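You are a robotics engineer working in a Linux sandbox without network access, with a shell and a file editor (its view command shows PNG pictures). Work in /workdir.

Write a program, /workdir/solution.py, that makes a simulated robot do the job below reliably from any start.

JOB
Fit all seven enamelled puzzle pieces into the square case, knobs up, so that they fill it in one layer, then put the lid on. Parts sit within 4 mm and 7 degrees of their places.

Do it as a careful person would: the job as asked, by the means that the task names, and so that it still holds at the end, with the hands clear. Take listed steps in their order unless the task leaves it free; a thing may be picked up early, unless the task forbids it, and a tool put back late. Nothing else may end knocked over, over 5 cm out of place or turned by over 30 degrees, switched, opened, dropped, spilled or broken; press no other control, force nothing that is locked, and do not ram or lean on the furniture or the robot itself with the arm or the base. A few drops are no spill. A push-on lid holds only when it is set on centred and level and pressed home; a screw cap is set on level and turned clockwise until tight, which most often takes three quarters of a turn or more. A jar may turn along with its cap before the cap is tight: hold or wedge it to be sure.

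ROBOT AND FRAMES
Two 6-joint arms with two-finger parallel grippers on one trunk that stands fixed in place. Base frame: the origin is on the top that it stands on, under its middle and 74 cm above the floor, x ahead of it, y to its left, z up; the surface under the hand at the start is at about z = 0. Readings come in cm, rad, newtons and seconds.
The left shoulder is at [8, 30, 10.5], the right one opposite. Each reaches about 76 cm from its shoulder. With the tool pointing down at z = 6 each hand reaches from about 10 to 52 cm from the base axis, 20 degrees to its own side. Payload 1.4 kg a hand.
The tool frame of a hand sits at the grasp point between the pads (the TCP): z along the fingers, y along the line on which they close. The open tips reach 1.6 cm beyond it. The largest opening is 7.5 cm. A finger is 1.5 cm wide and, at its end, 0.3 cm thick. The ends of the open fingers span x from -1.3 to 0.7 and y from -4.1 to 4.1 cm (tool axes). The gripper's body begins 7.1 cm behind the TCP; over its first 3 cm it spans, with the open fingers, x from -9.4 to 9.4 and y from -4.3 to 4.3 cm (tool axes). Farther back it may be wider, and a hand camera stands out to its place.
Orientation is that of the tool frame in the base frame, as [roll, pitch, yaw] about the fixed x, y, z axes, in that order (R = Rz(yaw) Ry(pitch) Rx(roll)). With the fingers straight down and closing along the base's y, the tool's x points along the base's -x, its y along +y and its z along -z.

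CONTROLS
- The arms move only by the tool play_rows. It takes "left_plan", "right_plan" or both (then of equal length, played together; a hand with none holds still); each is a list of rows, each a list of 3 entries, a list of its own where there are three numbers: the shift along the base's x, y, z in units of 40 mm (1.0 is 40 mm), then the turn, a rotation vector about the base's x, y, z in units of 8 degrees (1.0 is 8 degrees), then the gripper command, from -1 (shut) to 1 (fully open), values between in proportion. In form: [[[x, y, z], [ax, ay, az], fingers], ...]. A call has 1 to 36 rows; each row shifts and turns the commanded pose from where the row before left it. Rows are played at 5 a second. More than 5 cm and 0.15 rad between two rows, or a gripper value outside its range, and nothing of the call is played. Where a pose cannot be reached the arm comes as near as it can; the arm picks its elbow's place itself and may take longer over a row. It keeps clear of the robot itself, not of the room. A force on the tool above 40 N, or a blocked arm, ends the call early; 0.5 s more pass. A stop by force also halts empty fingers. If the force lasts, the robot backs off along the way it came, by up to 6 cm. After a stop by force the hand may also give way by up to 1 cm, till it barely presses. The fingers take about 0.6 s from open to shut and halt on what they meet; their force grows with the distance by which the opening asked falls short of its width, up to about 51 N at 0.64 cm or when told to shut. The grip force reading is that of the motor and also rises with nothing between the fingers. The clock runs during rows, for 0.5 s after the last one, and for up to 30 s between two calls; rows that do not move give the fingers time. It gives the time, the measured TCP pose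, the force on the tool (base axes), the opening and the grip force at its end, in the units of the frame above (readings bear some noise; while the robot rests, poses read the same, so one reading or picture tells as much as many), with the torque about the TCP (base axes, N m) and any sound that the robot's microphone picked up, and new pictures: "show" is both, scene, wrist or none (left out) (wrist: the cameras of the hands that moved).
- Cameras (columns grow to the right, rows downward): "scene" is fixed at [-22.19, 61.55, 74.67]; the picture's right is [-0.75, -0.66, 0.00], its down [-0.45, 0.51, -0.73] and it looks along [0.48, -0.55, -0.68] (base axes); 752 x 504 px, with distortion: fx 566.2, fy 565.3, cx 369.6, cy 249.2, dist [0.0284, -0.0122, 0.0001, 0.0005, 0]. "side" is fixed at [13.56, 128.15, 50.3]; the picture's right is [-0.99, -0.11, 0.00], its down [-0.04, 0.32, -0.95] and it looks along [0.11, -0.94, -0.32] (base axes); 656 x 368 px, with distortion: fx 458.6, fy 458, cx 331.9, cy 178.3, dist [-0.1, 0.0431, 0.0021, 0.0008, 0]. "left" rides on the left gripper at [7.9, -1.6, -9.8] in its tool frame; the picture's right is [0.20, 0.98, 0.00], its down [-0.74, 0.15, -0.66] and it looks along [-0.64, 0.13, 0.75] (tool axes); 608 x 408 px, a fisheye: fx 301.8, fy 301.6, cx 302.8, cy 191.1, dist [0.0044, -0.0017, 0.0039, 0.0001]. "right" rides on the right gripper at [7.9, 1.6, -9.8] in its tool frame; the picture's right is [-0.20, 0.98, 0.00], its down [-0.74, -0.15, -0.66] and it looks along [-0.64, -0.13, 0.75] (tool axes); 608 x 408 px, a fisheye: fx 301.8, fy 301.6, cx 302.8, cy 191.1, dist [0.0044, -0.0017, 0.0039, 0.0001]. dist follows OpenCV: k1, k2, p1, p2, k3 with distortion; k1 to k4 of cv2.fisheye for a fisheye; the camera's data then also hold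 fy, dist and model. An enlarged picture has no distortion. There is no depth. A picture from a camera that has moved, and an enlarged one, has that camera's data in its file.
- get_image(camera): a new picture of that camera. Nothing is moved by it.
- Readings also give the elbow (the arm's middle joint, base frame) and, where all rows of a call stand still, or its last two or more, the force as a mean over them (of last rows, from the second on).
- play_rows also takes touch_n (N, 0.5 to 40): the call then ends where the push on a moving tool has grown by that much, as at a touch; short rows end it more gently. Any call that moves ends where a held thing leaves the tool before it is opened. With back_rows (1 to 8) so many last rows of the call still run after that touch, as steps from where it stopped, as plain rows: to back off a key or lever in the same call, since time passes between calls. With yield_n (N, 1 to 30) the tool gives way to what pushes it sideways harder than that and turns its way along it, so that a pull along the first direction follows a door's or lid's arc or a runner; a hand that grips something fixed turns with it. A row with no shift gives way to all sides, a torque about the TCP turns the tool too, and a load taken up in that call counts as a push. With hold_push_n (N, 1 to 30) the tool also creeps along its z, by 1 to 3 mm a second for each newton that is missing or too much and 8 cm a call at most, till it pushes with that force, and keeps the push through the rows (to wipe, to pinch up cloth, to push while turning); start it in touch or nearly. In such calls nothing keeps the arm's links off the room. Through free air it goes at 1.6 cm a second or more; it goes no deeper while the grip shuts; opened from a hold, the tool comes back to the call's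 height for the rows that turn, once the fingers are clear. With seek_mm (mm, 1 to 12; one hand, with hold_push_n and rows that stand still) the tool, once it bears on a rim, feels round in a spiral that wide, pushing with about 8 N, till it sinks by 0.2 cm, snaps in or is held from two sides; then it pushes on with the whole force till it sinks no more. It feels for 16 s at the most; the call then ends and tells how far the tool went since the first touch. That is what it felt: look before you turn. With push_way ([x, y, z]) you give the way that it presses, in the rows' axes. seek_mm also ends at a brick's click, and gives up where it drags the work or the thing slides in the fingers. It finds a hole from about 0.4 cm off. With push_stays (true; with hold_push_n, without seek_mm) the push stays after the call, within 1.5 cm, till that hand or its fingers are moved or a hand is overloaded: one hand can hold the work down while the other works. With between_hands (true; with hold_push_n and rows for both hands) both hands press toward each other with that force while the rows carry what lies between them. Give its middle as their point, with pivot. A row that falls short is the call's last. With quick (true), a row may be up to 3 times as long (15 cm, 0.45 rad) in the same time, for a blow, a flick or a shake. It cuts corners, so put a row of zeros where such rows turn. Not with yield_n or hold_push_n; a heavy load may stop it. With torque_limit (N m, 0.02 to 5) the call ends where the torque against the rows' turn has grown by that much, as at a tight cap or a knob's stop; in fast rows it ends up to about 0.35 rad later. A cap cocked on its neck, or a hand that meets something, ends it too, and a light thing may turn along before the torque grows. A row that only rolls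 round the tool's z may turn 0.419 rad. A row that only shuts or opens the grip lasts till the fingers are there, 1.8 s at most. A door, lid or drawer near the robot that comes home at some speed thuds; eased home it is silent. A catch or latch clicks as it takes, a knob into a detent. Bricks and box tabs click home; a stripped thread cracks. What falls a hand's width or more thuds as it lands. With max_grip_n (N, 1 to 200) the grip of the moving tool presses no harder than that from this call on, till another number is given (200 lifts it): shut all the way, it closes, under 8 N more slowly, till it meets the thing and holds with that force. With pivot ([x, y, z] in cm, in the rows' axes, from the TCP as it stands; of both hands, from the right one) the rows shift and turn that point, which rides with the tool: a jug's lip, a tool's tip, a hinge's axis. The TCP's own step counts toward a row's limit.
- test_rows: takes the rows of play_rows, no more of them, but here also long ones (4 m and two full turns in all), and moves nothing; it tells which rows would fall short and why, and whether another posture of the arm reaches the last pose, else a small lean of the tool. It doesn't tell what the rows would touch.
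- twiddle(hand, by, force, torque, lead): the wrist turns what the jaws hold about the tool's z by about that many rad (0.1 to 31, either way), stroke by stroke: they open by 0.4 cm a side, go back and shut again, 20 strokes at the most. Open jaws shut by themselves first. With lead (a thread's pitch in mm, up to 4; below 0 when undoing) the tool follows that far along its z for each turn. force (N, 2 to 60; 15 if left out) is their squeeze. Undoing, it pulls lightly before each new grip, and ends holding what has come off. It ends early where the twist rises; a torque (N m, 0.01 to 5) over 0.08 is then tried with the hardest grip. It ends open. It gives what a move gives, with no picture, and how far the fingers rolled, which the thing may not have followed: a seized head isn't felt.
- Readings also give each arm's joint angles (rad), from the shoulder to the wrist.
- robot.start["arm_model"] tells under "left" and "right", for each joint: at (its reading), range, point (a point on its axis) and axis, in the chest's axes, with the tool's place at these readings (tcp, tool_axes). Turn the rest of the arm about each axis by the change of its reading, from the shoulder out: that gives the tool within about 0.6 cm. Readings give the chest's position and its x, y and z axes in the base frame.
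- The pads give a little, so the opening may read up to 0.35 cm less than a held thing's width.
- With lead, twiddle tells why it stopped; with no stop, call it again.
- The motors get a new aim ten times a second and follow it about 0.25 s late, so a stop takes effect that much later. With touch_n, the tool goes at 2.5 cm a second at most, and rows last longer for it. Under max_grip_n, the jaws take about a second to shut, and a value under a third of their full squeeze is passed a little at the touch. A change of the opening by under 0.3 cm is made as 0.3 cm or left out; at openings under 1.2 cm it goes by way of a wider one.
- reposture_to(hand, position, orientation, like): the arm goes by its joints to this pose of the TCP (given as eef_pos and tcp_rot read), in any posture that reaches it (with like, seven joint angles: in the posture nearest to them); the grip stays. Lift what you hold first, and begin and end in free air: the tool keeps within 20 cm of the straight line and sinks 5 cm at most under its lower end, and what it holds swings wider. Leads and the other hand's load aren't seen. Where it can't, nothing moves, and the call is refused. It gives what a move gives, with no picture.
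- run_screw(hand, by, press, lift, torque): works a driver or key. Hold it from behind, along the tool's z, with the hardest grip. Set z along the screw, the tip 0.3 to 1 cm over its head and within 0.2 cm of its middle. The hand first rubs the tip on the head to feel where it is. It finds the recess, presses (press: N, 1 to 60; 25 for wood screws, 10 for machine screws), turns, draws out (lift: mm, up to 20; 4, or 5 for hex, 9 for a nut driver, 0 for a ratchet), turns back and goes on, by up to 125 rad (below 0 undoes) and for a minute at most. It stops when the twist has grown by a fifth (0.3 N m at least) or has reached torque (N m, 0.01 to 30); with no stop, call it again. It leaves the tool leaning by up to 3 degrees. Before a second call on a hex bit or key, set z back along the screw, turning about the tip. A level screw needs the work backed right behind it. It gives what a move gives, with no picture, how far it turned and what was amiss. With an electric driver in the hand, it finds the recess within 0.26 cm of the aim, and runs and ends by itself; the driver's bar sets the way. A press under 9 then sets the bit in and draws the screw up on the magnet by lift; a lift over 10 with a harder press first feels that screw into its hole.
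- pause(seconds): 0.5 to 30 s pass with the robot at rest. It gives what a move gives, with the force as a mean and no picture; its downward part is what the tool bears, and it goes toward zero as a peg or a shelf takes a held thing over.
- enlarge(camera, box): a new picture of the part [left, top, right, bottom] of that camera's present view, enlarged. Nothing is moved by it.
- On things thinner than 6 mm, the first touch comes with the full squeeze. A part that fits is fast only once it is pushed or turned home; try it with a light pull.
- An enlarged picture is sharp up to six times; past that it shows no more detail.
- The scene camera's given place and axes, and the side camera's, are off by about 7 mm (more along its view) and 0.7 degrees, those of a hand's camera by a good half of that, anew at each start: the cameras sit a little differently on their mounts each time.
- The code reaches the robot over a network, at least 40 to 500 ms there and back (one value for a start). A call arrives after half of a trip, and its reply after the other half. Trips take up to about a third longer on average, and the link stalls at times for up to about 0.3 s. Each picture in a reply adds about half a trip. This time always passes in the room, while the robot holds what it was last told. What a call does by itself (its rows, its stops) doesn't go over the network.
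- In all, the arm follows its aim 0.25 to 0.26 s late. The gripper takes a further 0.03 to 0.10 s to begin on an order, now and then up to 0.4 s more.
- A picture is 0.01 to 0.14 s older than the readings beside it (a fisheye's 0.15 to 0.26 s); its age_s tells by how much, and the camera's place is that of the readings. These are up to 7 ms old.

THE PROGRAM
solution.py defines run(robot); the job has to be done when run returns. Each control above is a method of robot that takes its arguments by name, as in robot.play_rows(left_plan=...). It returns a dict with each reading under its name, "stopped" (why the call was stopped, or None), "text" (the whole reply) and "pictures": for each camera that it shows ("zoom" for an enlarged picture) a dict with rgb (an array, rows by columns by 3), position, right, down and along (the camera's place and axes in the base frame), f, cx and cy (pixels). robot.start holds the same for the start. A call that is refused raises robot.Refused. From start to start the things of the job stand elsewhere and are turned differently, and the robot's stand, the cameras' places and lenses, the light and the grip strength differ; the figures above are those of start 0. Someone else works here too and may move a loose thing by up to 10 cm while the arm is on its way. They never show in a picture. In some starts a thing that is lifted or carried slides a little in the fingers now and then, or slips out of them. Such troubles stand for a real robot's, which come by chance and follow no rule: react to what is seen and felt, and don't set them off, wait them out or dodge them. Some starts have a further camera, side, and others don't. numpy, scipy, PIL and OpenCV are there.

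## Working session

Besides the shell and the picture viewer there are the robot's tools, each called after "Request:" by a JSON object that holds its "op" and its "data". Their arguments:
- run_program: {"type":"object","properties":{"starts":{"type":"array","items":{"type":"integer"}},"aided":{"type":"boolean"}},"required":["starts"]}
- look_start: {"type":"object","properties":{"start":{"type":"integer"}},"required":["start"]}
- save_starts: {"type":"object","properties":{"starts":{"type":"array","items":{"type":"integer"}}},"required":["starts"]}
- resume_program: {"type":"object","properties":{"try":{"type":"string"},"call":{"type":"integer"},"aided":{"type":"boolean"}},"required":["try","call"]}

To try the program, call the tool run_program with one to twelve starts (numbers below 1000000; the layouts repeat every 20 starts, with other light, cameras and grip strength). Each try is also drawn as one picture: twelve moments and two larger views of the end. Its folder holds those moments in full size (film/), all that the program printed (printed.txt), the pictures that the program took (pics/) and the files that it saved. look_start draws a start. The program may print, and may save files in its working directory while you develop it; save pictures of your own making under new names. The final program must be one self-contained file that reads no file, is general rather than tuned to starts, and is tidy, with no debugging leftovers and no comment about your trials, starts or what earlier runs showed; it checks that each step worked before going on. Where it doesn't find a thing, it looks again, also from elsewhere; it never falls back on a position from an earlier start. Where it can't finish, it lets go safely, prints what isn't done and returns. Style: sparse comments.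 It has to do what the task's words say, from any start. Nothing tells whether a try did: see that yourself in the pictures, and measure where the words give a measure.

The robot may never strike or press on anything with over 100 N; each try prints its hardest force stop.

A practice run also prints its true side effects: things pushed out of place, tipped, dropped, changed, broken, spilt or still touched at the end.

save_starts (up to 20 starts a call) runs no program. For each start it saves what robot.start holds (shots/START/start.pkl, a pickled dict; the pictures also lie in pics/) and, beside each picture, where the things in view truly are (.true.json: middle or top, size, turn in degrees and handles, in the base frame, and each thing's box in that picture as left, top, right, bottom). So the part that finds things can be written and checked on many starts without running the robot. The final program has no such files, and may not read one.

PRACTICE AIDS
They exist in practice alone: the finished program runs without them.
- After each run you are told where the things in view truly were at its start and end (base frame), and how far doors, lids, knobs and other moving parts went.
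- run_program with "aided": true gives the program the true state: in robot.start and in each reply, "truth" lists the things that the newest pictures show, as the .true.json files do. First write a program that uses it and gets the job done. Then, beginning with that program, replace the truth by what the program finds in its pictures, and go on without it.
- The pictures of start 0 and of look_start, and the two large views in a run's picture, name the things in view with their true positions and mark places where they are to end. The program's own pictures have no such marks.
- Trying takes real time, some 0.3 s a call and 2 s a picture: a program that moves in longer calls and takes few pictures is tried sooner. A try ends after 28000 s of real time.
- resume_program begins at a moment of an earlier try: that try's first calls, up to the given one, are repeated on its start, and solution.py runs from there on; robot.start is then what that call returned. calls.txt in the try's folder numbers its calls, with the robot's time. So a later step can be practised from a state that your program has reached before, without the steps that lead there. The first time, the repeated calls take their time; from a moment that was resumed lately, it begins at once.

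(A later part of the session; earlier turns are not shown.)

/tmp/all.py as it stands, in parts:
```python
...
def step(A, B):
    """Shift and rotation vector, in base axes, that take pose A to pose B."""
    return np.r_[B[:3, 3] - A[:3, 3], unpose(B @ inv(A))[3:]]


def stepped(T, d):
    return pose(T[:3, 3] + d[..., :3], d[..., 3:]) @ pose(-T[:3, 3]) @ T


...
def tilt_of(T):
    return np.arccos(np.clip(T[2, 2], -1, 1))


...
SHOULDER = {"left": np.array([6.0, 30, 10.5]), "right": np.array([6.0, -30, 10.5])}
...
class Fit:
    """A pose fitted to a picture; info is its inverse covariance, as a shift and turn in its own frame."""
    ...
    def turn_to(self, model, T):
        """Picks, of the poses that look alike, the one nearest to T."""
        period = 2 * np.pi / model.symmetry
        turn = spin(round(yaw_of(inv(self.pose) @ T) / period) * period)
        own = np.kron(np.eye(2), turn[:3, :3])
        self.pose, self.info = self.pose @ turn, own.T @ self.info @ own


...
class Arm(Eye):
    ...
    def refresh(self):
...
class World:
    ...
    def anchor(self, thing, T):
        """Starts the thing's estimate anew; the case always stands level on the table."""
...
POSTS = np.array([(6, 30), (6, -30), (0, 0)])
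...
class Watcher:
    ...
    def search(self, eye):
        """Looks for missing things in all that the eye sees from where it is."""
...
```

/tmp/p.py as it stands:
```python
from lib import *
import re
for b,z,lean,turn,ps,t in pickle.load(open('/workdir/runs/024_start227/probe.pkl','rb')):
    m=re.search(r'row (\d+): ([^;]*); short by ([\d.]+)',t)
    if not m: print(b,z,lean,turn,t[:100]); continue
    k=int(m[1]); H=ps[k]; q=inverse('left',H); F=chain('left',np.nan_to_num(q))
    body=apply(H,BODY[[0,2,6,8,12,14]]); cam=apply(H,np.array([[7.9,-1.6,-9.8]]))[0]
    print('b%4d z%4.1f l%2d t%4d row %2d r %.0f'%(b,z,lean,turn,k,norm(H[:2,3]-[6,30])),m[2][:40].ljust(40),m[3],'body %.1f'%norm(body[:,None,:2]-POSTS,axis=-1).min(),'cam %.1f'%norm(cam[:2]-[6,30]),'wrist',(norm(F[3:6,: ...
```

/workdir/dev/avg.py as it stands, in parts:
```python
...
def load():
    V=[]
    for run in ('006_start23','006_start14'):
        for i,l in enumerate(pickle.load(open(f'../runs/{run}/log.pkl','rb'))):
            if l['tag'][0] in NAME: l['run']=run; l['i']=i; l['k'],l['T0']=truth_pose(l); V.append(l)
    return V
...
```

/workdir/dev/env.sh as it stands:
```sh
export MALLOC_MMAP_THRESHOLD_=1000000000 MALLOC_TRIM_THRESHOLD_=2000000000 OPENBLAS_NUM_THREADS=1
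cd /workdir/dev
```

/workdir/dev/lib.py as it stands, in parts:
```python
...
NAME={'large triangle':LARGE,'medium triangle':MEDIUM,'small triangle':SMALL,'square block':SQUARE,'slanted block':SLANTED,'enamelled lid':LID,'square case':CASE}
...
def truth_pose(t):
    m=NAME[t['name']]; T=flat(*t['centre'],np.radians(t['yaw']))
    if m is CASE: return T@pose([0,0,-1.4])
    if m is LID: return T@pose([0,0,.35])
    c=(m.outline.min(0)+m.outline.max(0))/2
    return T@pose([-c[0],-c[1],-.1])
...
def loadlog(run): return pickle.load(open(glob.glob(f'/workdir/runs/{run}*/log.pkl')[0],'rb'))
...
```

```bash
. /workdir/dev/env.sh; echo 'export PYTHONPATH=/workdir/dev:$PYTHONPATH' >> env.sh; . env.sh; python /tmp/p.py
```

```text
b   0 z 3.7 l 0 t-120 row 10 r 15 the arm would meet the robot's body      0.4 body 8.9 cam 19.2 wrist [13.36 13.36 13.36] [-0.29 -0.53  2.56  1.11 -0.    1.81] 0.25
b   0 z 3.7 l 0 t -90 row 13 r 12 the arm would meet the robot's body      1.1 body 7.7 cam 13.1 wrist [12.78 12.78 12.78] [-0.35 -0.55  2.57  1.12 -0.    1.22] 0.41
b   0 z 3.7 l 0 t -60 row 14 r 11 the arm would meet the robot's body      1.2 body 6.5 cam 8.3 wrist [13.74 13.74 13.74] [-0.28 -0.51  2.55  1.1  -0.    0.77] 0.44
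b   0 z 3.7 l 0 t -30 row 11 r 14 the arm would meet the robot's body      1.2 body 3.8 cam 6.9 wrist [17.95 17.95 17.95] [-0.12 -0.31  2.44  1.01 -0.    0.4 ] 0.53
b   0 z 3.7 l 0 t   0 row 10 r 15 the arm would meet the robot's body      0.9 body 7.1 cam 7.3 wrist [19.4 19.4 19.4] [ 0.   -0.24  2.39  0.99  0.    0.  ] 0.54
b   0 z 3.7 l 0 t  30 row 17 r 8 the arm would meet the robot's body      0.6 body 2.5 cam 5.7 wrist [12.01 12.01 12.01] [ 0.18 -0.59  2.59  1.15  0.   -0.34] 0.39
b   0 z 3.7 l 0 t  60 row 14 r 11 the arm would meet the robot's body      1.1 body 6.5 cam 11.4 wrist [13.74 13.74 13.74] [ 0.28 -0.51  2.55  1.1   0.   -0.77] 0.44
b   0 z 3.7 l 0 t  90 row 13 r 12 the arm would meet the robot's body      1.2 body 7.7 cam 15.7 wrist [12.78 12.78 12.78] [ 0.35 -0.55  2.57  1.12  0.   -1.22] 0.41
b   0 z 3.7 l 0 t 120 row 11 r 14 the arm would meet the robot's body      1.2 body 8.2 cam 20.3 wrist [12.4 12.4 12.4] [ 0.31 -0.57  2.58  1.13  0.   -1.78] 0.28
b   0 z 3.7 l28 t-120 row 10 r 15 the arm would meet the robot's body      0.7 body 9.6 cam 15.1 wrist [14.84 13.65 13.65] [-0.84 -0.37  2.66  1.02  0.46  1.22] 0.39
b   0 z 3.7 l28 t -90 row 13 r 12 the arm would meet the robot's body      0.4 body 8.4 cam 10.7 wrist [19.33 16.75 16.75] [-0.77 -0.16  2.52  1.13  0.34  0.74] 0.41
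b   0 z 3.7 l28 t -60 row 16 r 9 the arm would meet the robot's body      1.0 body 3.5 cam 6.5 wrist [21.17 17.97 17.97] [-0.6  -0.07  2.46  1.2   0.21  0.4 ] 0.34
b   0 z 3.7 l28 t -30 row 15 r 10 the arm would meet the robot's body      0.5 body 3.8 cam 7.1 wrist [24.35 20.96 20.96] [-0.28  0.05  2.35  1.22  0.11  0.21] 0.32
b   0 z 3.7 l28 t   0 row 16 r 9 the arm would meet the robot's body      1.0 body 5.9 cam 6.8 wrist [24.17 20.69 20.69] [0.   0.05 2.35 1.23 0.   0.  ] 0.31
b   0 z 3.7 l28 t  30 row 19 r 6 the arm would meet the robot's body      0.6 body 1.3 cam 5.4 wrist [20.58 17.15 17.15] [ 0.35 -0.09  2.49  1.23 -0.08 -0.16] 0.31
b   0 z 3.7 l28 t  60 row 17 r 8 the arm would meet the robot's body      0.9 body 2.8 cam 8.7 wrist [20.39 17.15 17.15] [ 0.63 -0.1   2.49  1.21 -0.19 -0.37] 0.33
b   0 z 3.7 l28 t  90 row 13 r 12 the arm would meet the robot's body      0.5 body 8.4 cam 13.8 wrist [19.33 16.75 16.75] [ 0.77 -0.16  2.52  1.13 -0.34 -0.74] 0.41
b   0 z 3.7 l28 t 120 row 11 r 14 the arm would meet the robot's body      1.3 body 8.6 cam 16.6 wrist [14.4 13.  13. ] [ 0.89 -0.4   2.67  1.06 -0.45 -1.16] 0.38
b   0 z12.0 l 0 t-120 row 14 r 11 joint 4 at its end (1 is at the shoulder 0.6 body 6.5 cam 15.6 wrist [9.59 9.59 9.59] [-0.41 -0.7   2.3   1.55 -0.    1.69] -0.01
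b   0 z12.0 l 0 t -90 row 15 r 10 the arm would meet the robot's body      0.9 body 5.7 cam 11.5 wrist [10.93 10.93 10.93] [-0.41 -0.65  2.28  1.51 -0.    1.16] 0.03
b   0 z12.0 l 0 t -60 row 15 r 10 the arm would meet the robot's body      0.7 body 6.2 cam 7.6 wrist [12.78 12.78 12.78] [-0.3  -0.57  2.25  1.46 -0.    0.74] 0.07
b   0 z12.0 l 0 t -30 row 17 r 8 the arm would meet the robot's body      0.7 body 2.5 cam 2.6 wrist [12.01 12.01 12.01] [-0.18 -0.6   2.26  1.48 -0.    0.34] 0.06
b   0 z12.0 l 0 t   0 row 17 r 8 the arm would meet the robot's body      0.4 body 4.5 cam 1.6 wrist [12.4 12.4 12.4] [ 0.   -0.58  2.26  1.47  0.    0.  ] 0.07
b   0 z12.0 l 0 t  30 row 17 r 8 the arm would meet the robot's body      0.6 body 2.5 cam 5.7 wrist [12.01 12.01 12.01] [ 0.18 -0.6   2.26  1.48  0.   -0.34] 0.06
b   0 z12.0 l 0 t  60 row 15 r 10 the arm would meet the robot's body      0.8 body 6.2 cam 10.7 wrist [12.78 12.78 12.78] [ 0.3  -0.57  2.25  1.46  0.   -0.74] 0.07
b   0 z12.0 l 0 t  90 row 15 r 10 the arm would meet the robot's body      1.1 body 5.7 cam 14.0 wrist [10.93 10.93 10.93] [ 0.41 -0.65  2.28  1.51  0.   -1.16] 0.03
b   0 z12.0 l 0 t 120 row 14 r 11 joint 4 at its end (1 is at the shoulder 0.6 body 6.5 cam 17.4 wrist [9.59 9.59 9.59] [ 0.41 -0.7   2.3   1.55  0.   -1.69] -0.01
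b   0 z12.0 l28 t-120 row 12 r 13 the arm would meet the robot's body      0.7 body 7.6 cam 13.1 wrist [14.01 12.4  12.4 ] [-0.96 -0.52  2.39  1.49  0.44  1.09] 0.05
b   0 z12.0 l28 t -90 row 15 r 10 joint 4 at its end (1 is at the shoulder 1.1 body 6.6 cam 8.7 wrist [18.16 15.39 15.39] [-0.86 -0.34  2.31  1.56  0.31  0.65] -0.02
b   0 z12.0 l28 t -60 row 13 r 12 joint 4 at its end (1 is at the shoulder 1.1 body 6.2 cam 9.5 wrist [23.6  20.52 20.52] [-0.52 -0.12  2.14  1.55  0.24  0.48] -0.01
b   0 z12.0 l28 t -30 row  5 r 20 joint 4 at its end (1 is at the shoulder 0.2 body 13.6 cam 17.1 wrist [34.01 30.69 30.69] [-0.19  0.28  1.72  1.61  0.15  0.3 ] -0.07
b   0 z12.0 l28 t   0 row  5 r 20 joint 4 at its end (1 is at the shoulder 0.2 body 15.6 cam 17.7 wrist [35.17 31.69 31.69] [0.   0.32 1.67 1.64 0.   0.  ] -0.11
b   0 z12.0 l28 t  30 row  5 r 20 joint 4 at its end (1 is at the shoulder 0.2 body 13.6 cam 18.9 wrist [34.01 30.69 30.69] [ 0.19  0.28  1.72  1.61 -0.15 -0.3 ] -0.07
b   0 z12.0 l28 t  60 row 13 r 12 joint 4 at its end (1 is at the shoulder 1.0 body 6.2 cam 12.5 wrist [23.6  20.52 20.52] [ 0.52 -0.12  2.14  1.55 -0.24 -0.48] -0.01
b   0 z12.0 l28 t  90 row 15 r 10 joint 4 at its end (1 is at the shoulder 1.1 body 6.6 cam 11.8 wrist [18.16 15.39 15.39] [ 0.86 -0.34  2.31  1.56 -0.31 -0.65] -0.02
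b   0 z12.0 l28 t 120 row 12 r 13 the arm would meet the robot's body      0.8 body 7.6 cam 15.6 wrist [14.01 12.4  12.4 ] [ 0.96 -0.52  2.39  1.49 -0.44 -1.09] 0.05
b -90 z 3.7 l 0 t-120 row  3 r 20 the arm would meet the robot's body      2.5 body 1.8 cam 12.2 wrist [24.4 24.4 24.4] [-1.57 -0.04  2.22  0.96  0.   -0.  ] 0.58
b -90 z 3.7 l 0 t -60 row  3 r 20 the arm would meet the robot's body      2.5 body 1.8 cam 12.2 wrist [24.4 24.4 24.4] [-1.57 -0.04  2.22  0.96  0.   -0.  ] 0.58
b -90 z 3.7 l 0 t   0 row  3 r 20 the arm would meet the robot's body      2.5 body 1.8 cam 12.2 wrist [24.4 24.4 24.4] [-1.57 -0.04  2.22  0.96  0.   -0.  ] 0.58
b -90 z 3.7 l 0 t  60 row  3 r 20 the arm would meet the robot's body      2.5 body 1.8 cam 12.2 wrist [24.4 24.4 24.4] [-1.57 -0.04  2.22  0.96  0.   -0.  ] 0.58
b -90 z 3.7 l 0 t 120 row  3 r 20 the arm would meet the robot's body      2.5 body 1.8 cam 12.2 wrist [24.4 24.4 24.4] [-1.57 -0.04  2.22  0.96  0.   -0.  ] 0.58
b -90 z12.0 l 0 t-120 row 14 r 11 joint 4 at its end (1 is at the shoulder 0.4 body 6.5 cam 15.6 wrist [9.59 9.59 9.59] [-1.98 -0.7   2.3   1.55 -0.    1.69] -0.01
b -90 z12.0 l 0 t -60 row 15 r 10 the arm would meet the robot's body      0.5 body 6.2 cam 7.6 wrist [12.78 12.78 12.78] [-1.87 -0.57  2.25  1.46 -0.    0.74] 0.07
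b -90 z12.0 l 0 t   0 row 18 r 7 the arm would meet the robot's body      1.2 body 4.9 cam 1.8 wrist [11.4 11.4 11.4] [-1.57 -0.63  2.27  1.5   0.   -0.  ] 0.04
b -90 z12.0 l 0 t  60 row 15 r 10 the arm would meet the robot's body      0.6 body 6.2 cam 10.7 wrist [12.78 12.78 12.78] [-1.27 -0.57  2.25  1.46  0.   -0.74] 0.07
b -90 z12.0 l 0 t 120 row 14 r 11 joint 4 at its end (1 is at the shoulder 0.4 body 6.5 cam 17.4 wrist [9.59 9.59 9.59] [-1.16 -0.7   2.3   1.55  0.   -1.69] -0.01
b-130 z 3.7 l 0 t-120 row  3 r 20 the arm would meet the robot's body      16.4 body 10.7 cam 12.2 wrist [24.4 24.4 24.4] [-2.27 -0.04  2.22  0.96  0.   -0.  ] 0.31
b-130 z 3.7 l 0 t -60 row  3 r 20 the arm would meet the robot's body      16.4 body 10.7 cam 12.2 wrist [24.4 24.4 24.4] [-2.27 -0.04  2.22  0.96  0.   -0.  ] 0.31
b-130 z 3.7 l 0 t   0 row  3 r 20 the arm would meet the robot's body      16.4 body 10.7 cam 12.2 wrist [24.4 24.4 24.4] [-2.27 -0.04  2.22  0.96  0.   -0.  ] 0.31
b-130 z 3.7 l 0 t  60 row  3 r 20 the arm would meet the robot's body      16.4 body 10.7 cam 12.2 wrist [24.4 24.4 24.4] [-2.27 -0.04  2.22  0.96  0.   -0.  ] 0.31
b-130 z 3.7 l 0 t 120 row  3 r 20 the arm would meet the robot's body      16.4 body 10.7 cam 12.2 wrist [24.4 24.4 24.4] [-2.27 -0.04  2.22  0.96  0.   -0.  ] 0.31
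b-130 z12.0 l 0 t-120 row  3 r 20 the arm would meet the robot's body      8.9 body 10.7 cam 12.2 wrist [24.4 24.4 24.4] [-2.27 -0.11  1.95  1.3   0.   -0.  ] 0.23
b-130 z12.0 l 0 t -60 row  3 r 20 the arm would meet the robot's body      8.9 body 10.7 cam 12.2 wrist [24.4 24.4 24.4] [-2.27 -0.11  1.95  1.3   0.   -0.  ] 0.23
b-130 z12.0 l 0 t   0 row  3 r 20 the arm would meet the robot's body      8.9 body 10.7 cam 12.2 wrist [24.4 24.4 24.4] [-2.27 -0.11  1.95  1.3   0.   -0.  ] 0.23
b-130 z12.0 l 0 t  60 row  3 r 20 the arm would meet the robot's body      8.9 body 10.7 cam 12.2 wrist [24.4 24.4 24.4] [-2.27 -0.11  1.95  1.3   0.   -0.  ] 0.23
b-130 z12.0 l 0 t 120 row  3 r 20 the arm would meet the robot's body      8.9 body 10.7 cam 12.2 wrist [24.4 24.4 24.4] [-2.27 -0.11  1.95  1.3   0.   -0.  ] 0.23
b  70 z 3.7 l 0 t-120 row 10 r 15 the arm would meet the robot's body      0.8 body 8.9 cam 19.2 wrist [13.36 13.36 13.36] [ 0.93 -0.53  2.56  1.11 -0.    1.81] 0.25
b  70 z 3.7 l 0 t -60 row 13 r 12 the arm would meet the robot's body      0.5 body 7.0 cam 9.0 wrist [14.7 14.7 14.7] [ 0.96 -0.46  2.53  1.07 -0.    0.79] 0.46
b  70 z 3.7 l 0 t   0 row 10 r 15 the arm would meet the robot's body      0.8 body 7.1 cam 7.3 wrist [19.4 19.4 19.4] [ 1.22 -0.24  2.39  0.99  0.   -0.  ] 0.54
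b  70 z 3.7 l 0 t  60 row 11 r 14 the arm would meet the robot's body      1.3 body 8.2 cam 13.8 wrist [16.64 16.64 16.64] [ 1.45 -0.37  2.48  1.03  0.   -0.82] 0.50
b  70 z 3.7 l 0 t 120 row  9 r 16 the arm would meet the robot's body      0.5 body 9.7 cam 22.2 wrist [14.32 14.32 14.32] [ 1.49 -0.48  2.54  1.08  0.   -1.82] 0.23
b  70 z12.0 l 0 t-120 row 14 r 11 joint 4 at its end (1 is at the shoulder 0.5 body 6.5 cam 15.6 wrist [9.59 9.59 9.59] [ 0.81 -0.7   2.3   1.55 -0.    1.69] -0.01
b  70 z12.0 l 0 t -60 row 15 r 10 the arm would meet the robot's body      0.7 body 6.2 cam 7.6 wrist [12.78 12.78 12.78] [ 0.92 -0.57  2.25  1.46 -0.    0.74] 0.07
b  70 z12.0 l 0 t   0 row 17 r 8 the arm would meet the robot's body      0.4 body 4.5 cam 1.6 wrist [12.4 12.4 12.4] [ 1.22 -0.58  2.26  1.47  0.   -0.  ] 0.07
b  70 z12.0 l 0 t  60 row 15 r 10 the arm would meet the robot's body      0.7 body 6.2 cam 10.7 wrist [12.78 12.78 12.78] [ 1.52 -0.57  2.25  1.46  0.   -0.74] 0.07
b  70 z12.0 l 0 t 120 row 14 r 11 joint 4 at its end (1 is at the shoulder 0.5 body 6.5 cam 17.4 wrist [9.59 9.59 9.59] [ 1.63 -0.7   2.3   1.55  0.   -1.69] -0.01
```

```bash
. /workdir/dev/env.sh; grep -E "expects|SETBACK|plan |END|found" /workdir/runs/023_start212/notes.txt | head -90 | cut -c1-150; cat > /tmp/p.py <<'E'
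from lib import *
L=loadlog('023_start212')
for i in range(0,60,2): print(i,L[i]['eye'],np.degrees(L[i]['errors'][:6]),np.degrees(L[i]['errors'][18:24]),L[i]['things'][0][1][:2,3] if L[i]['things'][0][1] is not None else '')
E
python /tmp/p.py; grep -o "square case middle[^;]*" /workdir/runs/023_start212/*.txt | head -3
```

```text
   7.7 p1 found left case 0.80 [30.86 -9.63 2.09] [False]
   7.7 p3 found left large triangle 1.00 [37.01 14.33 2.13] [False, False]
   7.7 p4 found left slanted piece 0.96 [24.10 7.59 2.30] [False]
   7.7 p5 found left large triangle 0.94 [19.13 22.90 2.15] [True, False]
   7.7 p5 expects left large triangle 0.94 [-17.88 8.57 0.02 3.56 -5.72 -50.17] 110866.08
   7.7 p7 found left medium triangle 0.98 [46.57 1.14 2.55] [False]
  63.8 p8 expects right case 0.65 [-1.43 0.66 0.83 1.21 3.97 0.71] 2.44
  63.8 p8 expects right medium triangle 0.76 [0.37 0.37 -0.66 -0.52 3.47 0.90] 3.47
  63.8 p8 expects right slanted piece 0.79 [0.08 0.54 -0.14 -4.39 -0.53 2.57] 7.26
  68.9 p11 found right lid 1.00 [45.96 -32.62 0.69] [False]
  68.9 p12 found right small triangle 0.95 [19.66 -52.11 2.11] [False, False]
  68.9 p13 found right small triangle 0.92 [25.59 -37.49 1.50] [True, False]
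  68.9 p13 expects right small triangle 0.92 [5.93 14.62 -0.61 7.59 -8.82 -106.81] 16483.76
  78.5 p15 found left square 0.94 [39.86 28.10 2.37] [False]
  78.5 p15 plan large triangle left 0.02 0 [90.00 -7.00] [19.13 22.71 2.20]
  83.5 p16 expects left large triangle 0.91 [-0.57 -0.70 -0.26 -1.12 1.58 -0.19] 2.25
  86.0 p17 expects left large triangle 0.92 [-0.22 0.13 -0.06 -0.11 -0.14 0.16] 3.83
 100.6 p19 expects left case 0.59 [-0.16 -0.38 0.03 -1.30 1.12 -0.10] 3.51
 104.5 p21 expects left case 0.68 [0.16 0.01 0.02 -0.52 0.77 -0.03] 1.28
 125.0 p23 expects left case 0.76 [-0.11 0.06 0.02 0.14 0.59 -0.22] 0.99
 125.0 p23 plan large triangle left 0.06 0 [280.00 0.00] [36.53 14.49 2.26]
 127.8 p24 expects left large triangle 0.96 [-0.01 0.46 0.12 0.34 -0.06 0.26] 6.70
 129.7 p25 expects left large triangle 0.98 [-0.06 0.14 0.03 0.13 -0.06 0.06] 2.31
 145.2 p27 expects left case 0.94 [0.28 -0.12 0.10 -0.34 -0.45 -0.03] 1.96
 148.2 p29 expects left case 0.94 [-0.12 -0.31 0.13 -1.10 0.14 -0.32] 3.88
 166.0 p31 expects left case 0.95 [-0.05 -0.03 -0.03 -0.55 0.60 -0.15] 1.97
 166.0 p31 plan medium triangle right 0.13 0 [90.00 -14.00] [46.12 1.60 2.50]
 177.5 p32 expects right medium triangle 0.97 [1.21 -1.95 -0.42 -2.53 2.60 3.18] 39.70
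 181.0 p33 expects right medium triangle 0.97 [0.39 0.19 -0.01 -0.08 0.34 0.48] 9.57
 181.0 p33 plan medium triangle right 0.19 0 [110.00 -14.00] [47.11 3.04 2.70]
 183.0 p34 SETBACK the medium triangle is not seen where it lay
 194.4 p36 found left medium triangle 0.89 [47.36 2.94 2.49] [False]
 194.4 p36 plan medium triangle right 0.68 1 [170.00 -14.00] [47.36 2.94 2.49]
 206.6 p37 expects right medium triangle 0.97 [-0.47 -1.27 -1.18 -2.11 1.49 0.67] 15.42
 210.6 p38 expects right medium triangle 0.86 [0.87 0.35 0.98 1.19 -0.98 -0.10] 38.23
 225.3 p40 SETBACK the case is not seen where it stood
 228.3 p41 expects right slanted piece 0.84 [-0.49 -0.18 -0.49 0.16 1.42 0.02] 4.01
 242.9 p43 expects right square 0.91 [0.24 0.58 0.04 2.17 -2.00 0.67] 2.42
 242.9 p46 found side case 0.87 [30.49 -9.21 0.45] [False]
 251.6 p47 expects right slanted piece 0.85 [-0.09 0.11 -0.46 -0.56 0.93 -0.25] 1.74
 265.5 p49 expects right square 0.92 [0.02 0.59 -0.19 1.17 -0.92 0.66] 1.07
 276.5 p50 expects left slanted piece 0.89 [-0.07 -0.11 -0.20 2.91 0.49 -0.49] 1.14
 286.7 p51 expects right slanted piece 0.81 [-0.21 0.71 -0.08 -3.10 -2.62 1.91] 9.47
 333.4 p56 expects left slanted piece 0.87 [0.43 -0.40 -0.94 -0.42 1.57 -0.71] 5.91
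 342.1 p57 expects right slanted piece 0.86 [0.22 0.75 -0.67 -3.95 2.47 -0.60] 5.20
 351.6 p60 expects left square 0.98 [-0.00 -0.07 -0.37 0.94 0.39 -0.01] 0.90
 359.6 p61 expects right lid 0.96 [-0.14 0.26 0.45 0.42 -0.04 0.03] 4.00
 371.8 p63 expects right lid 0.95 [-0.34 -0.60 -0.06 -0.68 -0.14 -0.08] 8.49
 379.5 p64 expects left slanted piece 0.88 [-0.24 0.01 -0.27 1.75 -0.34 -0.38] 1.44
 389.3 p66 found right case 0.87 [31.26 -7.86 0.05] [False]
 397.1 p67 expects right case 0.93 [-0.19 -0.45 -0.20 -0.22 -0.47 -0.29] 4.72
 400.1 p69 expects right case 0.93 [-0.09 -0.07 -0.24 0.09 0.17 0.24] 2.89
 403.0 p71 expects right case 0.94 [-0.06 0.04 -0.01 0.14 -0.07 0.19] 0.91
 423.4 p73 expects right case 0.94 [-0.04 -0.06 -0.13 0.05 0.09 -0.03] 1.05
 423.4 p73 plan slanted piece right 0.13 1 [280.00 -7.00] [24.60 8.56 2.58]
 426.8 p74 expects right slanted piece 0.98 [0.14 0.13 0.30 1.71 0.89 0.34] 3.04
 428.8 p75 expects right slanted piece 0.95 [0.08 0.08 0.11 1.26 0.43 0.35] 1.79
 443.0 p77 expects right case 0.88 [-0.05 -0.05 -0.10 -0.22 0.46 -0.09] 1.49
 448.7 p79 expects right case 0.98 [-0.02 -0.02 -0.03 -0.33 0.06 0.35] 1.97
 466.7 p81 expects right case 0.95 [-0.07 -0.00 0.01 -0.13 0.30 0.08] 0.43
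 466.7 p81 plan small triangle right 0.00 0 [90.00 0.00] [29.38 -35.60 2.33]
 470.8 p82 expects right small triangle 0.92 [0.02 0.14 0.01 1.06 -2.67 -0.14] 0.60
 474.0 p83 expects right small triangle 0.94 [0.18 0.08 -0.06 0.38 -1.51 -0.34] 0.91
 485.4 p85 expects right case 0.82 [0.09 -0.13 -0.06 0.05 0.04 0.11] 1.36
 487.8 p87 expects right case 0.82 [0.02 0.10 -0.11 0.38 0.67 0.28] 1.37
 507.4 p89 expects right case 0.72 [0.01 0.02 -0.06 -0.24 0.50 0.13] 0.64
 507.4 p89 plan square left 0.13 0 [320.00 -14.00] [38.64 30.80 2.31]
 516.7 p90 expects left square 0.98 [-0.02 0.06 0.15 0.10 0.02 0.02] 0.62
 518.8 p91 expects left square 0.99 [0.02 -0.24 0.04 0.23 0.16 -0.32] 5.60
 533.5 p93 expects left case 0.86 [0.01 -0.21 0.01 -0.06 0.46 -0.34] 3.58
 536.2 p95 expects left case 0.90 [-0.03 -0.11 0.12 -0.14 0.31 -0.02] 2.20
 555.6 p97 expects left case 0.94 [-0.03 -0.01 0.02 -0.02 0.41 -0.12] 1.74
 555.6 p97 plan small triangle right 0.02 0 [270.00 -7.00] [23.64 -50.34 2.20]
 566.4 p98 expects right small triangle 0.93 [-0.11 -0.07 -0.35 -0.00 0.03 -0.14] 0.81
 568.4 p99 expects right small triangle 0.96 [0.01 -0.03 -0.10 -0.04 -0.08 0.05] 0.26
 581.1 p101 expects right case 0.87 [-0.22 0.15 -0.10 -0.41 -0.12 0.12] 3.86
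 587.0 p103 expects right case 0.95 [-0.11 -0.01 -0.06 -0.18 0.21 0.02] 0.67
 604.3 p105 expects right case 0.91 [-0.01 -0.00 -0.01 -0.12 -0.09 0.13] 0.30
 607.3 p106 expects right case 0.93 [0.05 -0.01 -0.05 -0.08 -0.11 0.02] 0.52
 613.8 p107 expects right case 0.94 [0.20 -0.04 0.01 -0.34 -0.00 0.11] 3.01
 613.8 p107 plan lid right 0.13 0 [350.00 -14.00] [49.72 -30.33 3.34]
 621.4 p108 expects right lid 0.96 [0.05 -0.02 0.49 0.39 -0.18 -0.01] 5.62
 623.4 p109 expects right lid 0.97 [-0.05 0.08 0.03 0.19 0.14 0.09] 1.21
 634.0 p112 expects right case 0.81 [-0.35 -0.08 -0.19 -0.60 0.31 -0.06] 2.73
 636.1 p114 expects right case 0.92 [-0.06 0.08 -0.10 0.21 -0.03 -0.26] 0.43
 639.1 p116 expects right case 0.86 [0.12 -0.42 -0.05 -0.99 -3.97 0.81] 1.73
 660.7 p119 expects right lid 0.97 [0.03 0.00 0.04 -0.02 -0.15 -0.02] 0.00
 665.4 p119 END real 1031 s errors [2.81 0.56 -0.20 2.21 2.46 0.26 0.00 -0.00 0.00 0.00 0.00 0.00 -0.25 0.09 0.63 0.20 0.17 0.20 3.07 -0.22 -0.14 -5.6
0 left [0. 0. 0. 0. 0. 0.] [0. 0. 0. 0. 0. 0.] 
2 left [ 0.01  1.3   1.51 -0.51  1.24  0.68] [0. 0. 0. 0. 0. 0.] [30.17 -9.07]
4 left [ 0.01  1.3   1.51 -0.51  1.24  0.68] [0. 0. 0. 0. 0. 0.] [30.17 -9.07]
6 left [ 0.01  1.3   1.51 -0.51  1.24  0.68] [0. 0. 0. 0. 0. 0.] [30.17 -9.07]
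8 right [ 0.01  1.3   1.51 -0.51  1.24  0.68] [0. 0. 0. 0. 0. 0.] [30.17 -9.07]
10 right [-0.35  1.19  1.41 -0.74  1.37  0.02] [-0.72  0.08  0.45 -1.73  0.02 -1.41] [30.21 -9.26]
12 right [-0.35  1.19  1.41 -0.74  1.37  0.02] [-0.72  0.08  0.45 -1.73  0.02 -1.41] [30.21 -9.26]
14 left [-0.35  1.19  1.41 -0.74  1.37  0.02] [-0.72  0.08  0.45 -1.73  0.02 -1.41] [30.21 -9.26]
16 left [-0.35  1.19  1.41 -0.74  1.37  0.02] [-0.72  0.08  0.45 -1.73  0.02 -1.41] [30.21 -9.26]
18 left [ 0.06 -0.23  1.62  0.23  1.73 -0.28] [-0.34  0.03  0.5  -1.5   0.15 -1.83] [29.89 -9.13]
20 left [ 0.17 -0.08  1.33  0.76  2.27 -0.04] [-0.26 -0.09  0.63 -1.52  0.14 -1.62] [29.8 -9. ]
22 left [ 0.15 -0.07  1.28  0.84  2.32 -0.03] [-0.24 -0.08  0.62 -1.55  0.14 -1.58] [29.82 -8.98]
24 left [ 0.07 -0.03  1.08  0.76  2.44 -0.15] [-0.33 -0.03  0.56 -1.57  0.15 -1.65] [29.86 -9.04]
26 left [0.21 0.03 1.04 1.11 2.29 0.03] [-0.23 -0.29  0.71 -1.58  0.16 -1.48] [29.73 -8.99]
28 left [0.23 0.08 1.   1.25 2.22 0.03] [-0.19 -0.28  0.7  -1.58  0.16 -1.48] [29.78 -9.  ]
30 left [0.23 0.15 1.06 1.31 2.24 0.07] [-0.16 -0.3   0.75 -1.56  0.15 -1.44] [29.71 -8.97]
32 right [ 0.15  0.24  0.96  1.32  2.37 -0.  ] [-0.18 -0.27  0.73 -1.56  0.16 -1.47] [29.71 -8.98]
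34 right [2.17 0.2  0.87 1.42 2.32 0.18] [ 2.58 -0.97  2.46 -6.74 -0.22  1.47] [31.04 -8.16]
36 left [2.17 0.2  0.87 1.42 2.32 0.18] [ 2.58 -0.97  2.46 -6.74 -0.22  1.47] [31.04 -8.16]
38 right [ 2.33  0.28  0.93  1.26  2.36 -0.1 ] [ 3.14 -1.1   1.72 -6.93  0.02  1.69] [31.21 -8.14]
40 right [ 2.61  0.3   0.82  1.3   2.4  -0.11] [ 3.01 -1.31  2.06 -7.23  0.23  1.4 ] [31.44 -8.04]
42 right [ 2.62  0.3   0.71  1.36  2.4  -0.02] [ 3.19 -1.02  1.25 -6.89 -0.12  1.57] [31.44 -8.04]
44 scene [ 2.55  0.33  0.67  1.36  2.41 -0.04] [ 3.12 -0.94  1.24 -6.76 -0.09  1.55] [31.44 -8.04]
46 side [ 2.55  0.33  0.67  1.36  2.41 -0.04] [ 3.12 -0.94  1.24 -6.76 -0.09  1.55] [31.44 -8.04]
48 right [ 2.55  0.33  0.64  1.37  2.41 -0.02] [ 3.16 -0.9   1.04 -6.65 -0.16  1.54] [30.49 -9.21]
50 left [ 2.54  0.34  0.6   1.4   2.42 -0.01] [ 3.14 -0.88  1.05 -6.63 -0.16  1.57] [30.49 -9.21]
52 left [ 2.55  0.38  0.53  1.43  2.42 -0.01] [ 3.12 -0.83  1.13 -6.76 -0.24  1.53] [30.49 -9.21]
54 left [ 2.55  0.38  0.53  1.43  2.42 -0.01] [ 3.12 -0.83  1.13 -6.76 -0.24  1.53] [30.49 -9.21]
56 left [ 2.55  0.38  0.53  1.43  2.42 -0.01] [ 3.12 -0.83  1.13 -6.76 -0.24  1.53] [30.49 -9.21]
58 scene [2.6  0.43 0.3  1.76 2.4  0.06] [ 3.11 -0.75  0.8  -6.25 -0.2   1.55] [30.49 -9.21]
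```

```bash
. /workdir/dev/env.sh; cat mkobs.py kin4.py
```

```text
from lib import *
import json
def layout(s):
    out={}
    for f in glob.glob(f'../shots/{s}/pics/*.true.json'):
        for t in json.load(open(f))['things']:
            if t['name'] in NAME: out[t['name'],tuple(t['centre'])]=t
    return list(out.values())
out=[]
for run in sys.argv[2:]:
    L=loadlog(run); lay=[(NAME[t['name']],truth_pose(t),t['tilt']) for t in layout(int(run.split('start')[1])%20)]
    for i,l in enumerate(L):
        if l['q'] is None: continue
        p=logpic(l); th=[(MODEL[n],T,s,pl) for n,T,s,pl in l['things']]; nx=L[min(i+1,len(L)-1)]['things']
        for k,(m,T,s,pl) in enumerate(th):
            if not s and nx[k][2]: T,s=nx[k][1],True
            if not s or pl is not None: continue
            c=[(norm((Tt-T)[:2,3]),Tt,tl) for mm,Tt,tl in lay if mm is m]; d,Tt,tl=min(c,key=lambda x:x[0])
            if d>3.5 or tl>1 or norm((T-l['hand'])[:3,3])<2.6 and l['width']<2.5: continue
            if p.shows(apply(T,m.corners)).mean()<.45: continue
            ins=[(mm,pp) for mm,TT,ss,pp in th if pp is not None] if m is CASE else []
            sol=[so@inv(TT) for j,(mm,TT,ss,pp) in enumerate(th) if ss and j!=k and not(m is CASE and pp is not None) for so in mm.solids]
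            f=fit(p,alone(m)+ins,Guess(T),sol); 
            if f.good: f=fit(p,alone(m)+ins,Guess(f.pose),sol)
            if not f.good or f.quality<.65: continue
            Tt=min(variants(m,Tt),key=lambda V:norm(step(V,f.pose)[3:]))
            if norm(step(Tt,f.pose)[3:])>.25: continue
            held=l['width']<2.3
            out.append(dict(run=run,i=i,side=l['eye'],q=l['q'],k=k,m=m.name,true=Tt,rel=inv(p.pose)@f.pose,info=f.info,mount=inv(forward(l['eye'],l['q']))@campose(l['data']) if l['data'].get('model')=='fisheye' else None,width=l['width'],t=l['t']))
    print(run,len(out),flush=True)
pickle.dump(out,open(sys.argv[1],'wb'))
from lib import *
import collections
O=pickle.load(open('/tmp/o1.pkl','rb'))+pickle.load(open('/tmp/o2.pkl','rb'))
MOUNT={}
for o in O:
    if o['mount'] is not None: MOUNT.setdefault((o['run'],o['side']),o['mount'])
def torques(side,q):
    F=chain(side,q); com=[(F[1]@[0,0,13,1],0.6),(F[2]@[-3,0,12,1],0.9),(F[3]@[0,0,4,1],0.4),(F[4]@[2,0,0,1],0.35),(F[6]@[0.8,0,-10,1],0.8)]
    first=[1,2,3,4,5]; out=[]
    for j in range(6):
        a=F[j,:3,:3]@AXES[j]; out.append(sum(a@np.cross(c[:3]-F[j,:3,3],[0,0,-m*.0981]) for (c,m),f in zip(com,first) if f>=j))
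    return np.array(out)
G=collections.defaultdict(list)
for o in O:
    if (o['run'],o['side']) not in MOUNT: continue
    F=chain(o['side'],o['q']); C=F[-1]@MOUNT[o['run'],o['side']]; T=C@o['rel']
    def turning(axes,points): return np.c_[np.cross(axes,T[:3,3]-points),axes].T
    o['J']=turning(np.einsum("jab,jb->ja",F[:6,:3,:3],AXES[:6]),F[:6,:3,3]); ax=C[:3,:3].T
    o['M']=np.c_[np.c_[ax,0*ax].T,turning(ax,C[:3,3])]; o['r']=step(T,o['true']); own=np.kron(np.eye(2),T[:3,:3])
    o['R']=own@inv(o['info']+.1*np.eye(6))@own.T+np.diag(np.repeat([.015,.002],3)**2); o['tau']=torques(o['side'],o['q']); o['tilt']=np.arccos(-F[-1][2,2])
    G[o['run'],o['side']].append(o)
def nll(par,ret=False):
    steady,passing,comp,play,extra,vis=par['steady'],par['passing'],par['comp'],par['play'],par['extra'],par['vis']; tot=0; out=[]
    for key,obs in G.items():
        n=len(obs); J=np.array([o['J'] for o in obs]); M=np.array([o['M'] for o in obs]); q=np.array([o['q'] for o in obs]); tau=np.array([o['tau'] for o in obs]); ks=np.array([o['k'] for o in obs])
        r=np.array([o['r'] for o in obs])-np.einsum('nab,nb->na',J,np.radians(par['mc']*tau+par['mp']*np.tanh(tau/par['t0'])))
        dq=np.abs(q[:,None]-q[None]); keep=np.exp(-dq/[0.01,.2,.2,.2,.2,.2]-dq.sum(-1,keepdims=True)); sg=np.tanh(tau/par['t0'])
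        sc=np.radians(passing)*1+np.radians(extra)*np.sin([o['tilt'] for o in obs])[:,None]
        K=np.radians(steady)**2+keep*sc[:,None]*sc[None]+np.radians(comp)**2*tau[:,None]*tau[None]+np.radians(play)**2*sg[:,None]*sg[None]
        S=np.einsum('iaj,ikj,kbj->iakb',J,K,J,optimize=True)+np.einsum('iaj,j,kbj->iakb',M,np.r_[.3,.3,.45,[.007]*3]**2,M,optimize=True)
        S+=(ks[:,None]==ks[None])[:,None,:,None]*np.diag([.06,.06,.06,.01,.01,.008])[None,:,None,:]**2
        for i,o in enumerate(obs): S[i,:,i]+=o['R']*vis
        Lc=np.linalg.cholesky(S.reshape(6*n,6*n)); import scipy.linalg as sl; z=sl.solve_triangular(Lc,r.ravel(),lower=True).reshape(n,6); chi=(z**2).sum(1)
        tot+=(6*np.log1p(chi/6/3)*2).sum()+np.log(np.diag(Lc)).sum(); out+=[(c,key,o['i'],o['m'],o['tilt']) for c,o in zip(chi,obs)]
    return out if ret else tot
Z=np.zeros(6)
par=dict(steady=np.full(6,2.),passing=np.array([.15,.2,.2,.25,.15,.15]),comp=Z+0,play=Z+0,extra=Z+0,vis=np.array([1.]),mc=Z+0,mp=Z+0,t0=np.array([1,.1,.1,.05,.03,.02]))
if __name__=='__main__':
    print(len(O),nll(par)); o=sorted(nll(par,True),key=lambda x:-x[0]); print(np.percentile([x[0] for x in o],[50,90,99])); [print(x) for x in o[:8]]
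    print('tau',np.percentile([o['tau'] for g in G.values() for o in g],[5,50,95],axis=0))
    best=nll(par)
    for it,stp in enumerate((1,.5,.25)):
        for k,s in (('mc',[0,.2,.2,.5,.5,3]),('mp',[0,.4,.4,.4,.4,.4]),('comp',[0,.1,.1,.5,.5,2]),('play',[0,.4,.4,.4,.4,.4]),('extra',[.3]*6),('passing',[.08]*6),('steady',[.8]*6),('vis',[.4])):
            for j in range(len(s)):
                for sgn in (1,-1):
                    moved=False
                    while s[j]:
                        par[k][j]+=sgn*s[j]*stp; v=nll(par) if k in('mc','mp') or par[k][j]>=0 else 1e9
                        if v<best-.3: best=v; moved=True
                        else: par[k][j]-=sgn*s[j]*stp; break
                    if moved: break
        print(best,par,flush=True)
    o=sorted(nll(par,True),key=lambda x:-x[0]); print(np.percentile([x[0] for x in o],[50,90,99])); [print(x) for x in o[:8]]
```

```bash
. /workdir/dev/env.sh; ls -la /tmp/o1.pkl /tmp/o2.pkl; cp /tmp/o1.pkl /tmp/o2.pkl . ; cat > kin5.py <<'E'
from lib import *
import collections
O=pickle.load(open('o1.pkl','rb'))+pickle.load(open('o2.pkl','rb'))
MOUNT={}
for o in O:
    if o['mount'] is not None: MOUNT.setdefault((o['run'],o['side']),o['mount'])
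RUNS=collections.defaultdict(list)
for o in O:
    if (o['run'],o['side']) in MOUNT: RUNS[o['run']].append(o)
P={}
class A(Arm):
    def __init__(s,side,world,states,mount): s.name,s.world,s.states,s.mount,s.q,s.width,s.held=side,world,states,mount,np.zeros(6),5,None; s.refresh()
class W(World):
    def __init__(s):
        super().__init__(); spread=np.r_[np.radians(P['steady']),np.radians(P['passing']),.3,.3,.45,[.007]*3]; s.cov[:36,:36]=np.diag(np.r_[spread,spread]**2)
    def arm_moved(self, arm, change):
        passing = np.arange(6, 12) + arm.states.start
        keep = np.exp(-change / [0.01, 0.2, 0.2, 0.2, 0.2, 0.2] - change.sum())
        self.errors[passing] *= keep
        self.cov[passing] *= keep[:, None]
        self.cov[:, passing] *= keep
        self.cov[passing, passing] += (np.radians(P['passing'])+np.radians(P['extra'])*np.sin(tilt_of(arm.hand))) ** 2 * (1 - keep ** 2)
    def sensitivity(self,arm,thing,found):
        H,R=super().sensitivity(arm,thing,found); far=max(norm((found.pose-arm.camera)[:3,3])-18,0)
        return H,R*P['vis']+np.diag(np.repeat([P['fp'],P['fr']],3)*far)**2
    def absorb(self, arm, thing, found):
        H, noise = self.sensitivity(arm, thing, found); chi=0
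        if thing.sure:
            miss=step(thing.pose,found.pose); chi=miss@np.linalg.solve(H@self.cov@H.T+noise,miss)
        if not thing.sure or chi>P['gate']: self.anchor(thing,found.pose)
        elif chi>P['soft']:
            passing=np.arange(6,12)+arm.states.start; k=(chi/P['soft']-1)
            self.cov[passing,passing]+=np.radians(P['kp'])**2*k
            self.cov[thing.states,thing.states]+=np.diag([1,1,0,0,0,.1])**2*P['kt']**2*k
        gain = self.cov @ H.T @ inv(H @ self.cov @ H.T + noise)
        rest = np.eye(len(self.cov)) - gain @ H
        self.cov = rest @ self.cov @ rest.T + gain @ noise @ gain.T
        change = gain @ step(thing.pose, found.pose)
        self.errors += change[:36]
        for other in self.things:
            if other.sure: other.pose = stepped(other.pose, change[other.states])
        arm.refresh(); return chi
def ev(name='',**k):
    P.update(steady=[2]*6,passing=[.15,.2,.2,.25,.15,.15],extra=[0]*6,vis=1,fp=0,fr=0,gate=40,soft=99,kp=0,kt=0); P.update(k); R=[]; E=[]
    for run,obs in RUNS.items():
        w=W(); arms={s:A(s,w,slice(18*i,18*i+18),MOUNT.get((run,s),np.eye(4))) for i,s in enumerate(SHOULDER)}
        for o in obs:
            a=arms[o['side']]; ch=np.abs(a.q-o['q']); a.q=o['q']; a.refresh(); w.arm_moved(a,ch); a.refresh(); t=w.things[o['k']]
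            f=Fit.__new__(Fit); f.pose=a.camera@o['rel']; f.info=o['info']
            if t.sure: f.turn_to(t.model,t.pose); miss=step(t.pose,f.pose); was=True
            else: was=False
            chi=w.absorb(a,t,f); after=step(t.pose,a.camera@(o['rel'] if not was else inv(a.camera)@a.camera@o['rel']))
            if was and norm(o['rel'][:3,3])<26: R.append([norm(miss[:2]),abs(miss[2]),norm(miss[3:5])*57,chi,norm(after[:2]),norm((t.pose-o['true'])[:2,3]),tilt_of(t.pose)*57])
    R=np.array(R); pc=lambda j:np.percentile(R[:,j],[50,90,99,100])
    print(name.ljust(8),len(R),'xy',pc(0),'z',pc(1)[1:],'chi',pc(3)[:3].round(0),'left',pc(4)[1:],'abs',pc(5)[:3],'tilt',pc(6)[:3],flush=True)
if __name__=='__main__':
    ev('old')
    S=dict(steady=[1,1.5,2,2.8,1.8,2]); ev('steady',**S)
    X=dict(S,passing=[.15,.15,.15,.2,.25,.12],extra=[.15,.3,.3,.3,.45,.1]); ev('tilt',**X)
    ev('far',**S,fp=.01,fr=.001); ev('both',**X,fp=.01,fr=.001); ev('both2',**X,fp=.02,fr=.002)
    ev('soft',**X,fp=.01,fr=.001,soft=10,kp=.3,kt=.2); ev('soft2',**X,fp=.01,fr=.001,soft=10,kp=.6,kt=0);ev('gate',**X,fp=.01,fr=.001,gate=22)
    ev('pas',**S,passing=[.2,.3,.3,.4,.4,.2],fp=.01,fr=.001)
E
python kin5.py
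```

```text
-rw-r--r-- 1 agent agent 331010 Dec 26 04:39 /tmp/o1.pkl
-rw-r--r-- 1 agent agent 322205 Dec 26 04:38 /tmp/o2.pkl
old      492 xy [0.12 0.44 1.45 3.07] z [0.3  0.65 1.46] chi [ 2.  7. 16.] left [0.11 0.42 0.51] abs [0.78 1.72 2.35] tilt [0.05 1.19 2.64]
steady   492 xy [0.12 0.43 1.36 2.05] z [0.3  0.65 1.46] chi [ 2.  7. 16.] left [0.12 0.41 0.51] abs [0.78 1.43 2.25] tilt [0.05 1.18 2.65]
tilt     492 xy [0.12 0.43 1.42 2.11] z [0.3  0.67 1.18] chi [ 2.  6. 15.] left [0.12 0.42 0.49] abs [0.82 1.43 2.27] tilt [0.04 1.17 2.73]
far      492 xy [0.11 0.42 1.36 2.25] z [0.29 0.68 0.76] chi [ 1.  5. 12.] left [0.11 0.36 0.47] abs [0.87 1.44 2.26] tilt [0.03 1.23 2.67]
both     492 xy [0.11 0.4  1.36 2.26] z [0.3  0.65 0.77] chi [ 1.  5. 11.] left [0.1  0.36 0.46] abs [0.91 1.47 2.26] tilt [0.02 1.23 2.73]
both2    492 xy [0.12 0.4  1.5  2.44] z [0.29 0.65 0.9 ] chi [ 1.  4. 10.] left [0.1  0.36 0.44] abs [0.91 1.44 2.24] tilt [0.01 1.29 3.05]
soft     492 xy [0.11 0.4  1.36 2.29] z [0.3  0.65 0.75] chi [ 1.  5. 11.] left [0.1  0.38 0.46] abs [0.87 1.47 2.26] tilt [0.02 1.27 2.75]
soft2    492 xy [0.11 0.4  1.36 2.23] z [0.3  0.65 0.79] chi [ 1.  5. 11.] left [0.1  0.35 0.46] abs [0.88 1.47 2.26] tilt [0.02 1.25 2.73]
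gate     492 xy [0.11 0.4  1.36 2.26] z [0.3  0.65 0.77] chi [ 1.  5. 11.] left [0.11 0.36 0.46] abs [0.91 1.47 2.26] tilt [0.02 1.23 2.77]
pas      492 xy [0.12 0.41 1.37 2.26] z [0.3  0.67 0.77] chi [ 1.  4. 10.] left [0.1  0.33 0.41] abs [0.88 1.44 2.22] tilt [0.01 1.16 2.74]
```

```bash
. /workdir/dev/env.sh; cat > /tmp/p.py <<'E'
from lib import *
import re
out=[]
for b,z,lean,turn,ps,t in pickle.load(open('/workdir/runs/024_start227/probe.pkl','rb')):
    m=re.search(r'row (\d+): ([^;]*); short by ([\d.]+)',t)
    k=int(m[1]); H=ps[k]
    if 'body' not in m[2] or k<4: continue
    d=(np.c_[POSTS,np.full(3,H[2,3]+7.5)]-H[:3,3])@H[:3,:3]
    gap=norm((np.abs(d[:,:2]+[2,0])-[7.4,4.3]).clip(0),axis=1)
    out.append((b,z,lean,turn,round(gap[0]+float(m[3]),1)))
print(out)
import json
for s in range(20):
    o={}
    for f in glob.glob(f'../shots/{s}/pics/*.true.json'):
        for t in json.load(open(f))['things']:
            if t['name'] in NAME: o[t['name'],tuple(t['centre'])]=truth_pose(t)
    D=np.array([norm(T[:2,3]-POSTS,axis=1) for T in o.values()]); print(s,len(o),D.min(0).round(1),end=' | ')
E
python /tmp/p.py; cat t_plan2.py
```

```text
[(0, 3.7, 0, -120, np.float64(9.1)), (0, 3.7, 0, -90, np.float64(8.8)), (0, 3.7, 0, -60, np.float64(6.4)), (0, 3.7, 0, -30, np.float64(8.4)), (0, 3.7, 0, 0, np.float64(10.5)), (0, 3.7, 0, 30, np.float64(2.1)), (0, 3.7, 0, 60, np.float64(6.3)), (0, 3.7, 0, 90, np.float64(8.9)), (0, 3.7, 0, 120, np.float64(9.0)), (0, 3.7, 28, -120, np.float64(9.4)), (0, 3.7, 28, -90, np.float64(8.1)), (0, 3.7, 28, -60, np.float64(5.1)), (0, 3.7, 28, -30, np.float64(6.3)), (0, 3.7, 28, 0, np.float64(7.1)), (0, 3.7, 28, 30, np.float64(3.3)), (0, 3.7, 28, 60, np.float64(4.0)), (0, 3.7, 28, 90, np.float64(8.2)), (0, 3.7, 28, 120, np.float64(9.1)),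 (0, 12, 0, -90, np.float64(6.6)), (0, 12, 0, -60, np.float64(5.1)), (0, 12, 0, -30, np.float64(2.2)), (0, 12, 0, 0, np.float64(3.0)), (0, 12, 0, 30, np.float64(2.1)), (0, 12, 0, 60, np.float64(5.2)), (0, 12, 0, 90, np.float64(6.8)), (0, 12, 28, -120, np.float64(7.7)), (0, 12, 28, 120, np.float64(7.8)), (-90, 12, 0, -60, np.float64(4.9)), (-90, 12, 0, 0, np.float64(2.8)), (-90, 12, 0, 60, np.float64(5.0)), (70, 3.7, 0, -120, np.float64(9.5)), (70, 3.7, 0, -60, np.float64(6.6)), (70, 3.7, 0, 0, np.float64(10.4)), (70, 3.7, 0, 60, np.float64(9.3)), (70, 3.7, 0, 120, np.float64(10.1)), (70, 12, 0, -60, np.float64(5.1)), (70, 12, 0, 0, np.float64(3.0)), (70, 12, 0, 60, np.float64(5.1))]
0 9 [21.3 22.4 29.7] | 1 9 [16.8 25.3 31.5] | 2 9 [18.9 12.6 25.3] | 3 9 [23.6 18.5 30.5] | 4 9 [25.9 20.9 24.6] | 5 9 [19.7 22.6 26.3] | 6 9 [21.1 15.6 29.8] | 7 9 [11.  17.6 13.3] | 8 9 [20.3 18.3 14.9] | 9 9 [20.6 25.6 11.2] | 10 9 [13.5 14.7 29.7] | 11 9 [18.6 18.4 24.4] | 12 9 [15.1 22.  25.3] | 13 9 [17.8 22.3 29.7] | 14 9 [15.7 18.1 22.8] | 15 9 [19.3 19.3 24.4] | 16 9 [19.7 20.2 20.5] | 17 9 [25.7 22.1 28.3] | 18 9 [19.6 20.8 25.3] | 19 9 [22.  24.5 26.4] | from t_plan import *
class A:
    def __init__(s,n): s.name=n; s.offsets=np.zeros(6)
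arms=[A('left'),A('right')]
for s in range(20):
    w=World()
    for m,T in layout(s):
        t=next(t for t in w.things if t.model is m and not t.sure); w.anchor(t,T)
    t0=time.time(); slots=choose_pattern(w,arms); out=[]
    on=[(t.model.name,[o.model.name for o in w.lying_on(t)]) for t in w.things if t.sure and w.lying_on(t)]
    for i,(m,P) in enumerate(slots):
        try: p=plan_pick(w,arms,[t for t in w.loose() if t.model is m and t.sure],w.case.pose@P)
        except Setback as e: out.append('X'); continue
        p.thing.place=P; p.thing.slot=i; w.carry_along(); out.append('%s%.1f/%d'%(p.arm.name[0],p.cost,np.degrees(LEANS[p.grasp[1]]).round()))
    p=plan_pick(w,arms,[w.lid],w.case.pose@pose(LID_TOP*UP)); out.append('%s%.1f/%d'%(p.arm.name[0],p.cost,np.degrees(LEANS[p.grasp[1]]).round()))
    print(s,' '.join(out),on,'%.1fs'%(time.time()-t0))
```

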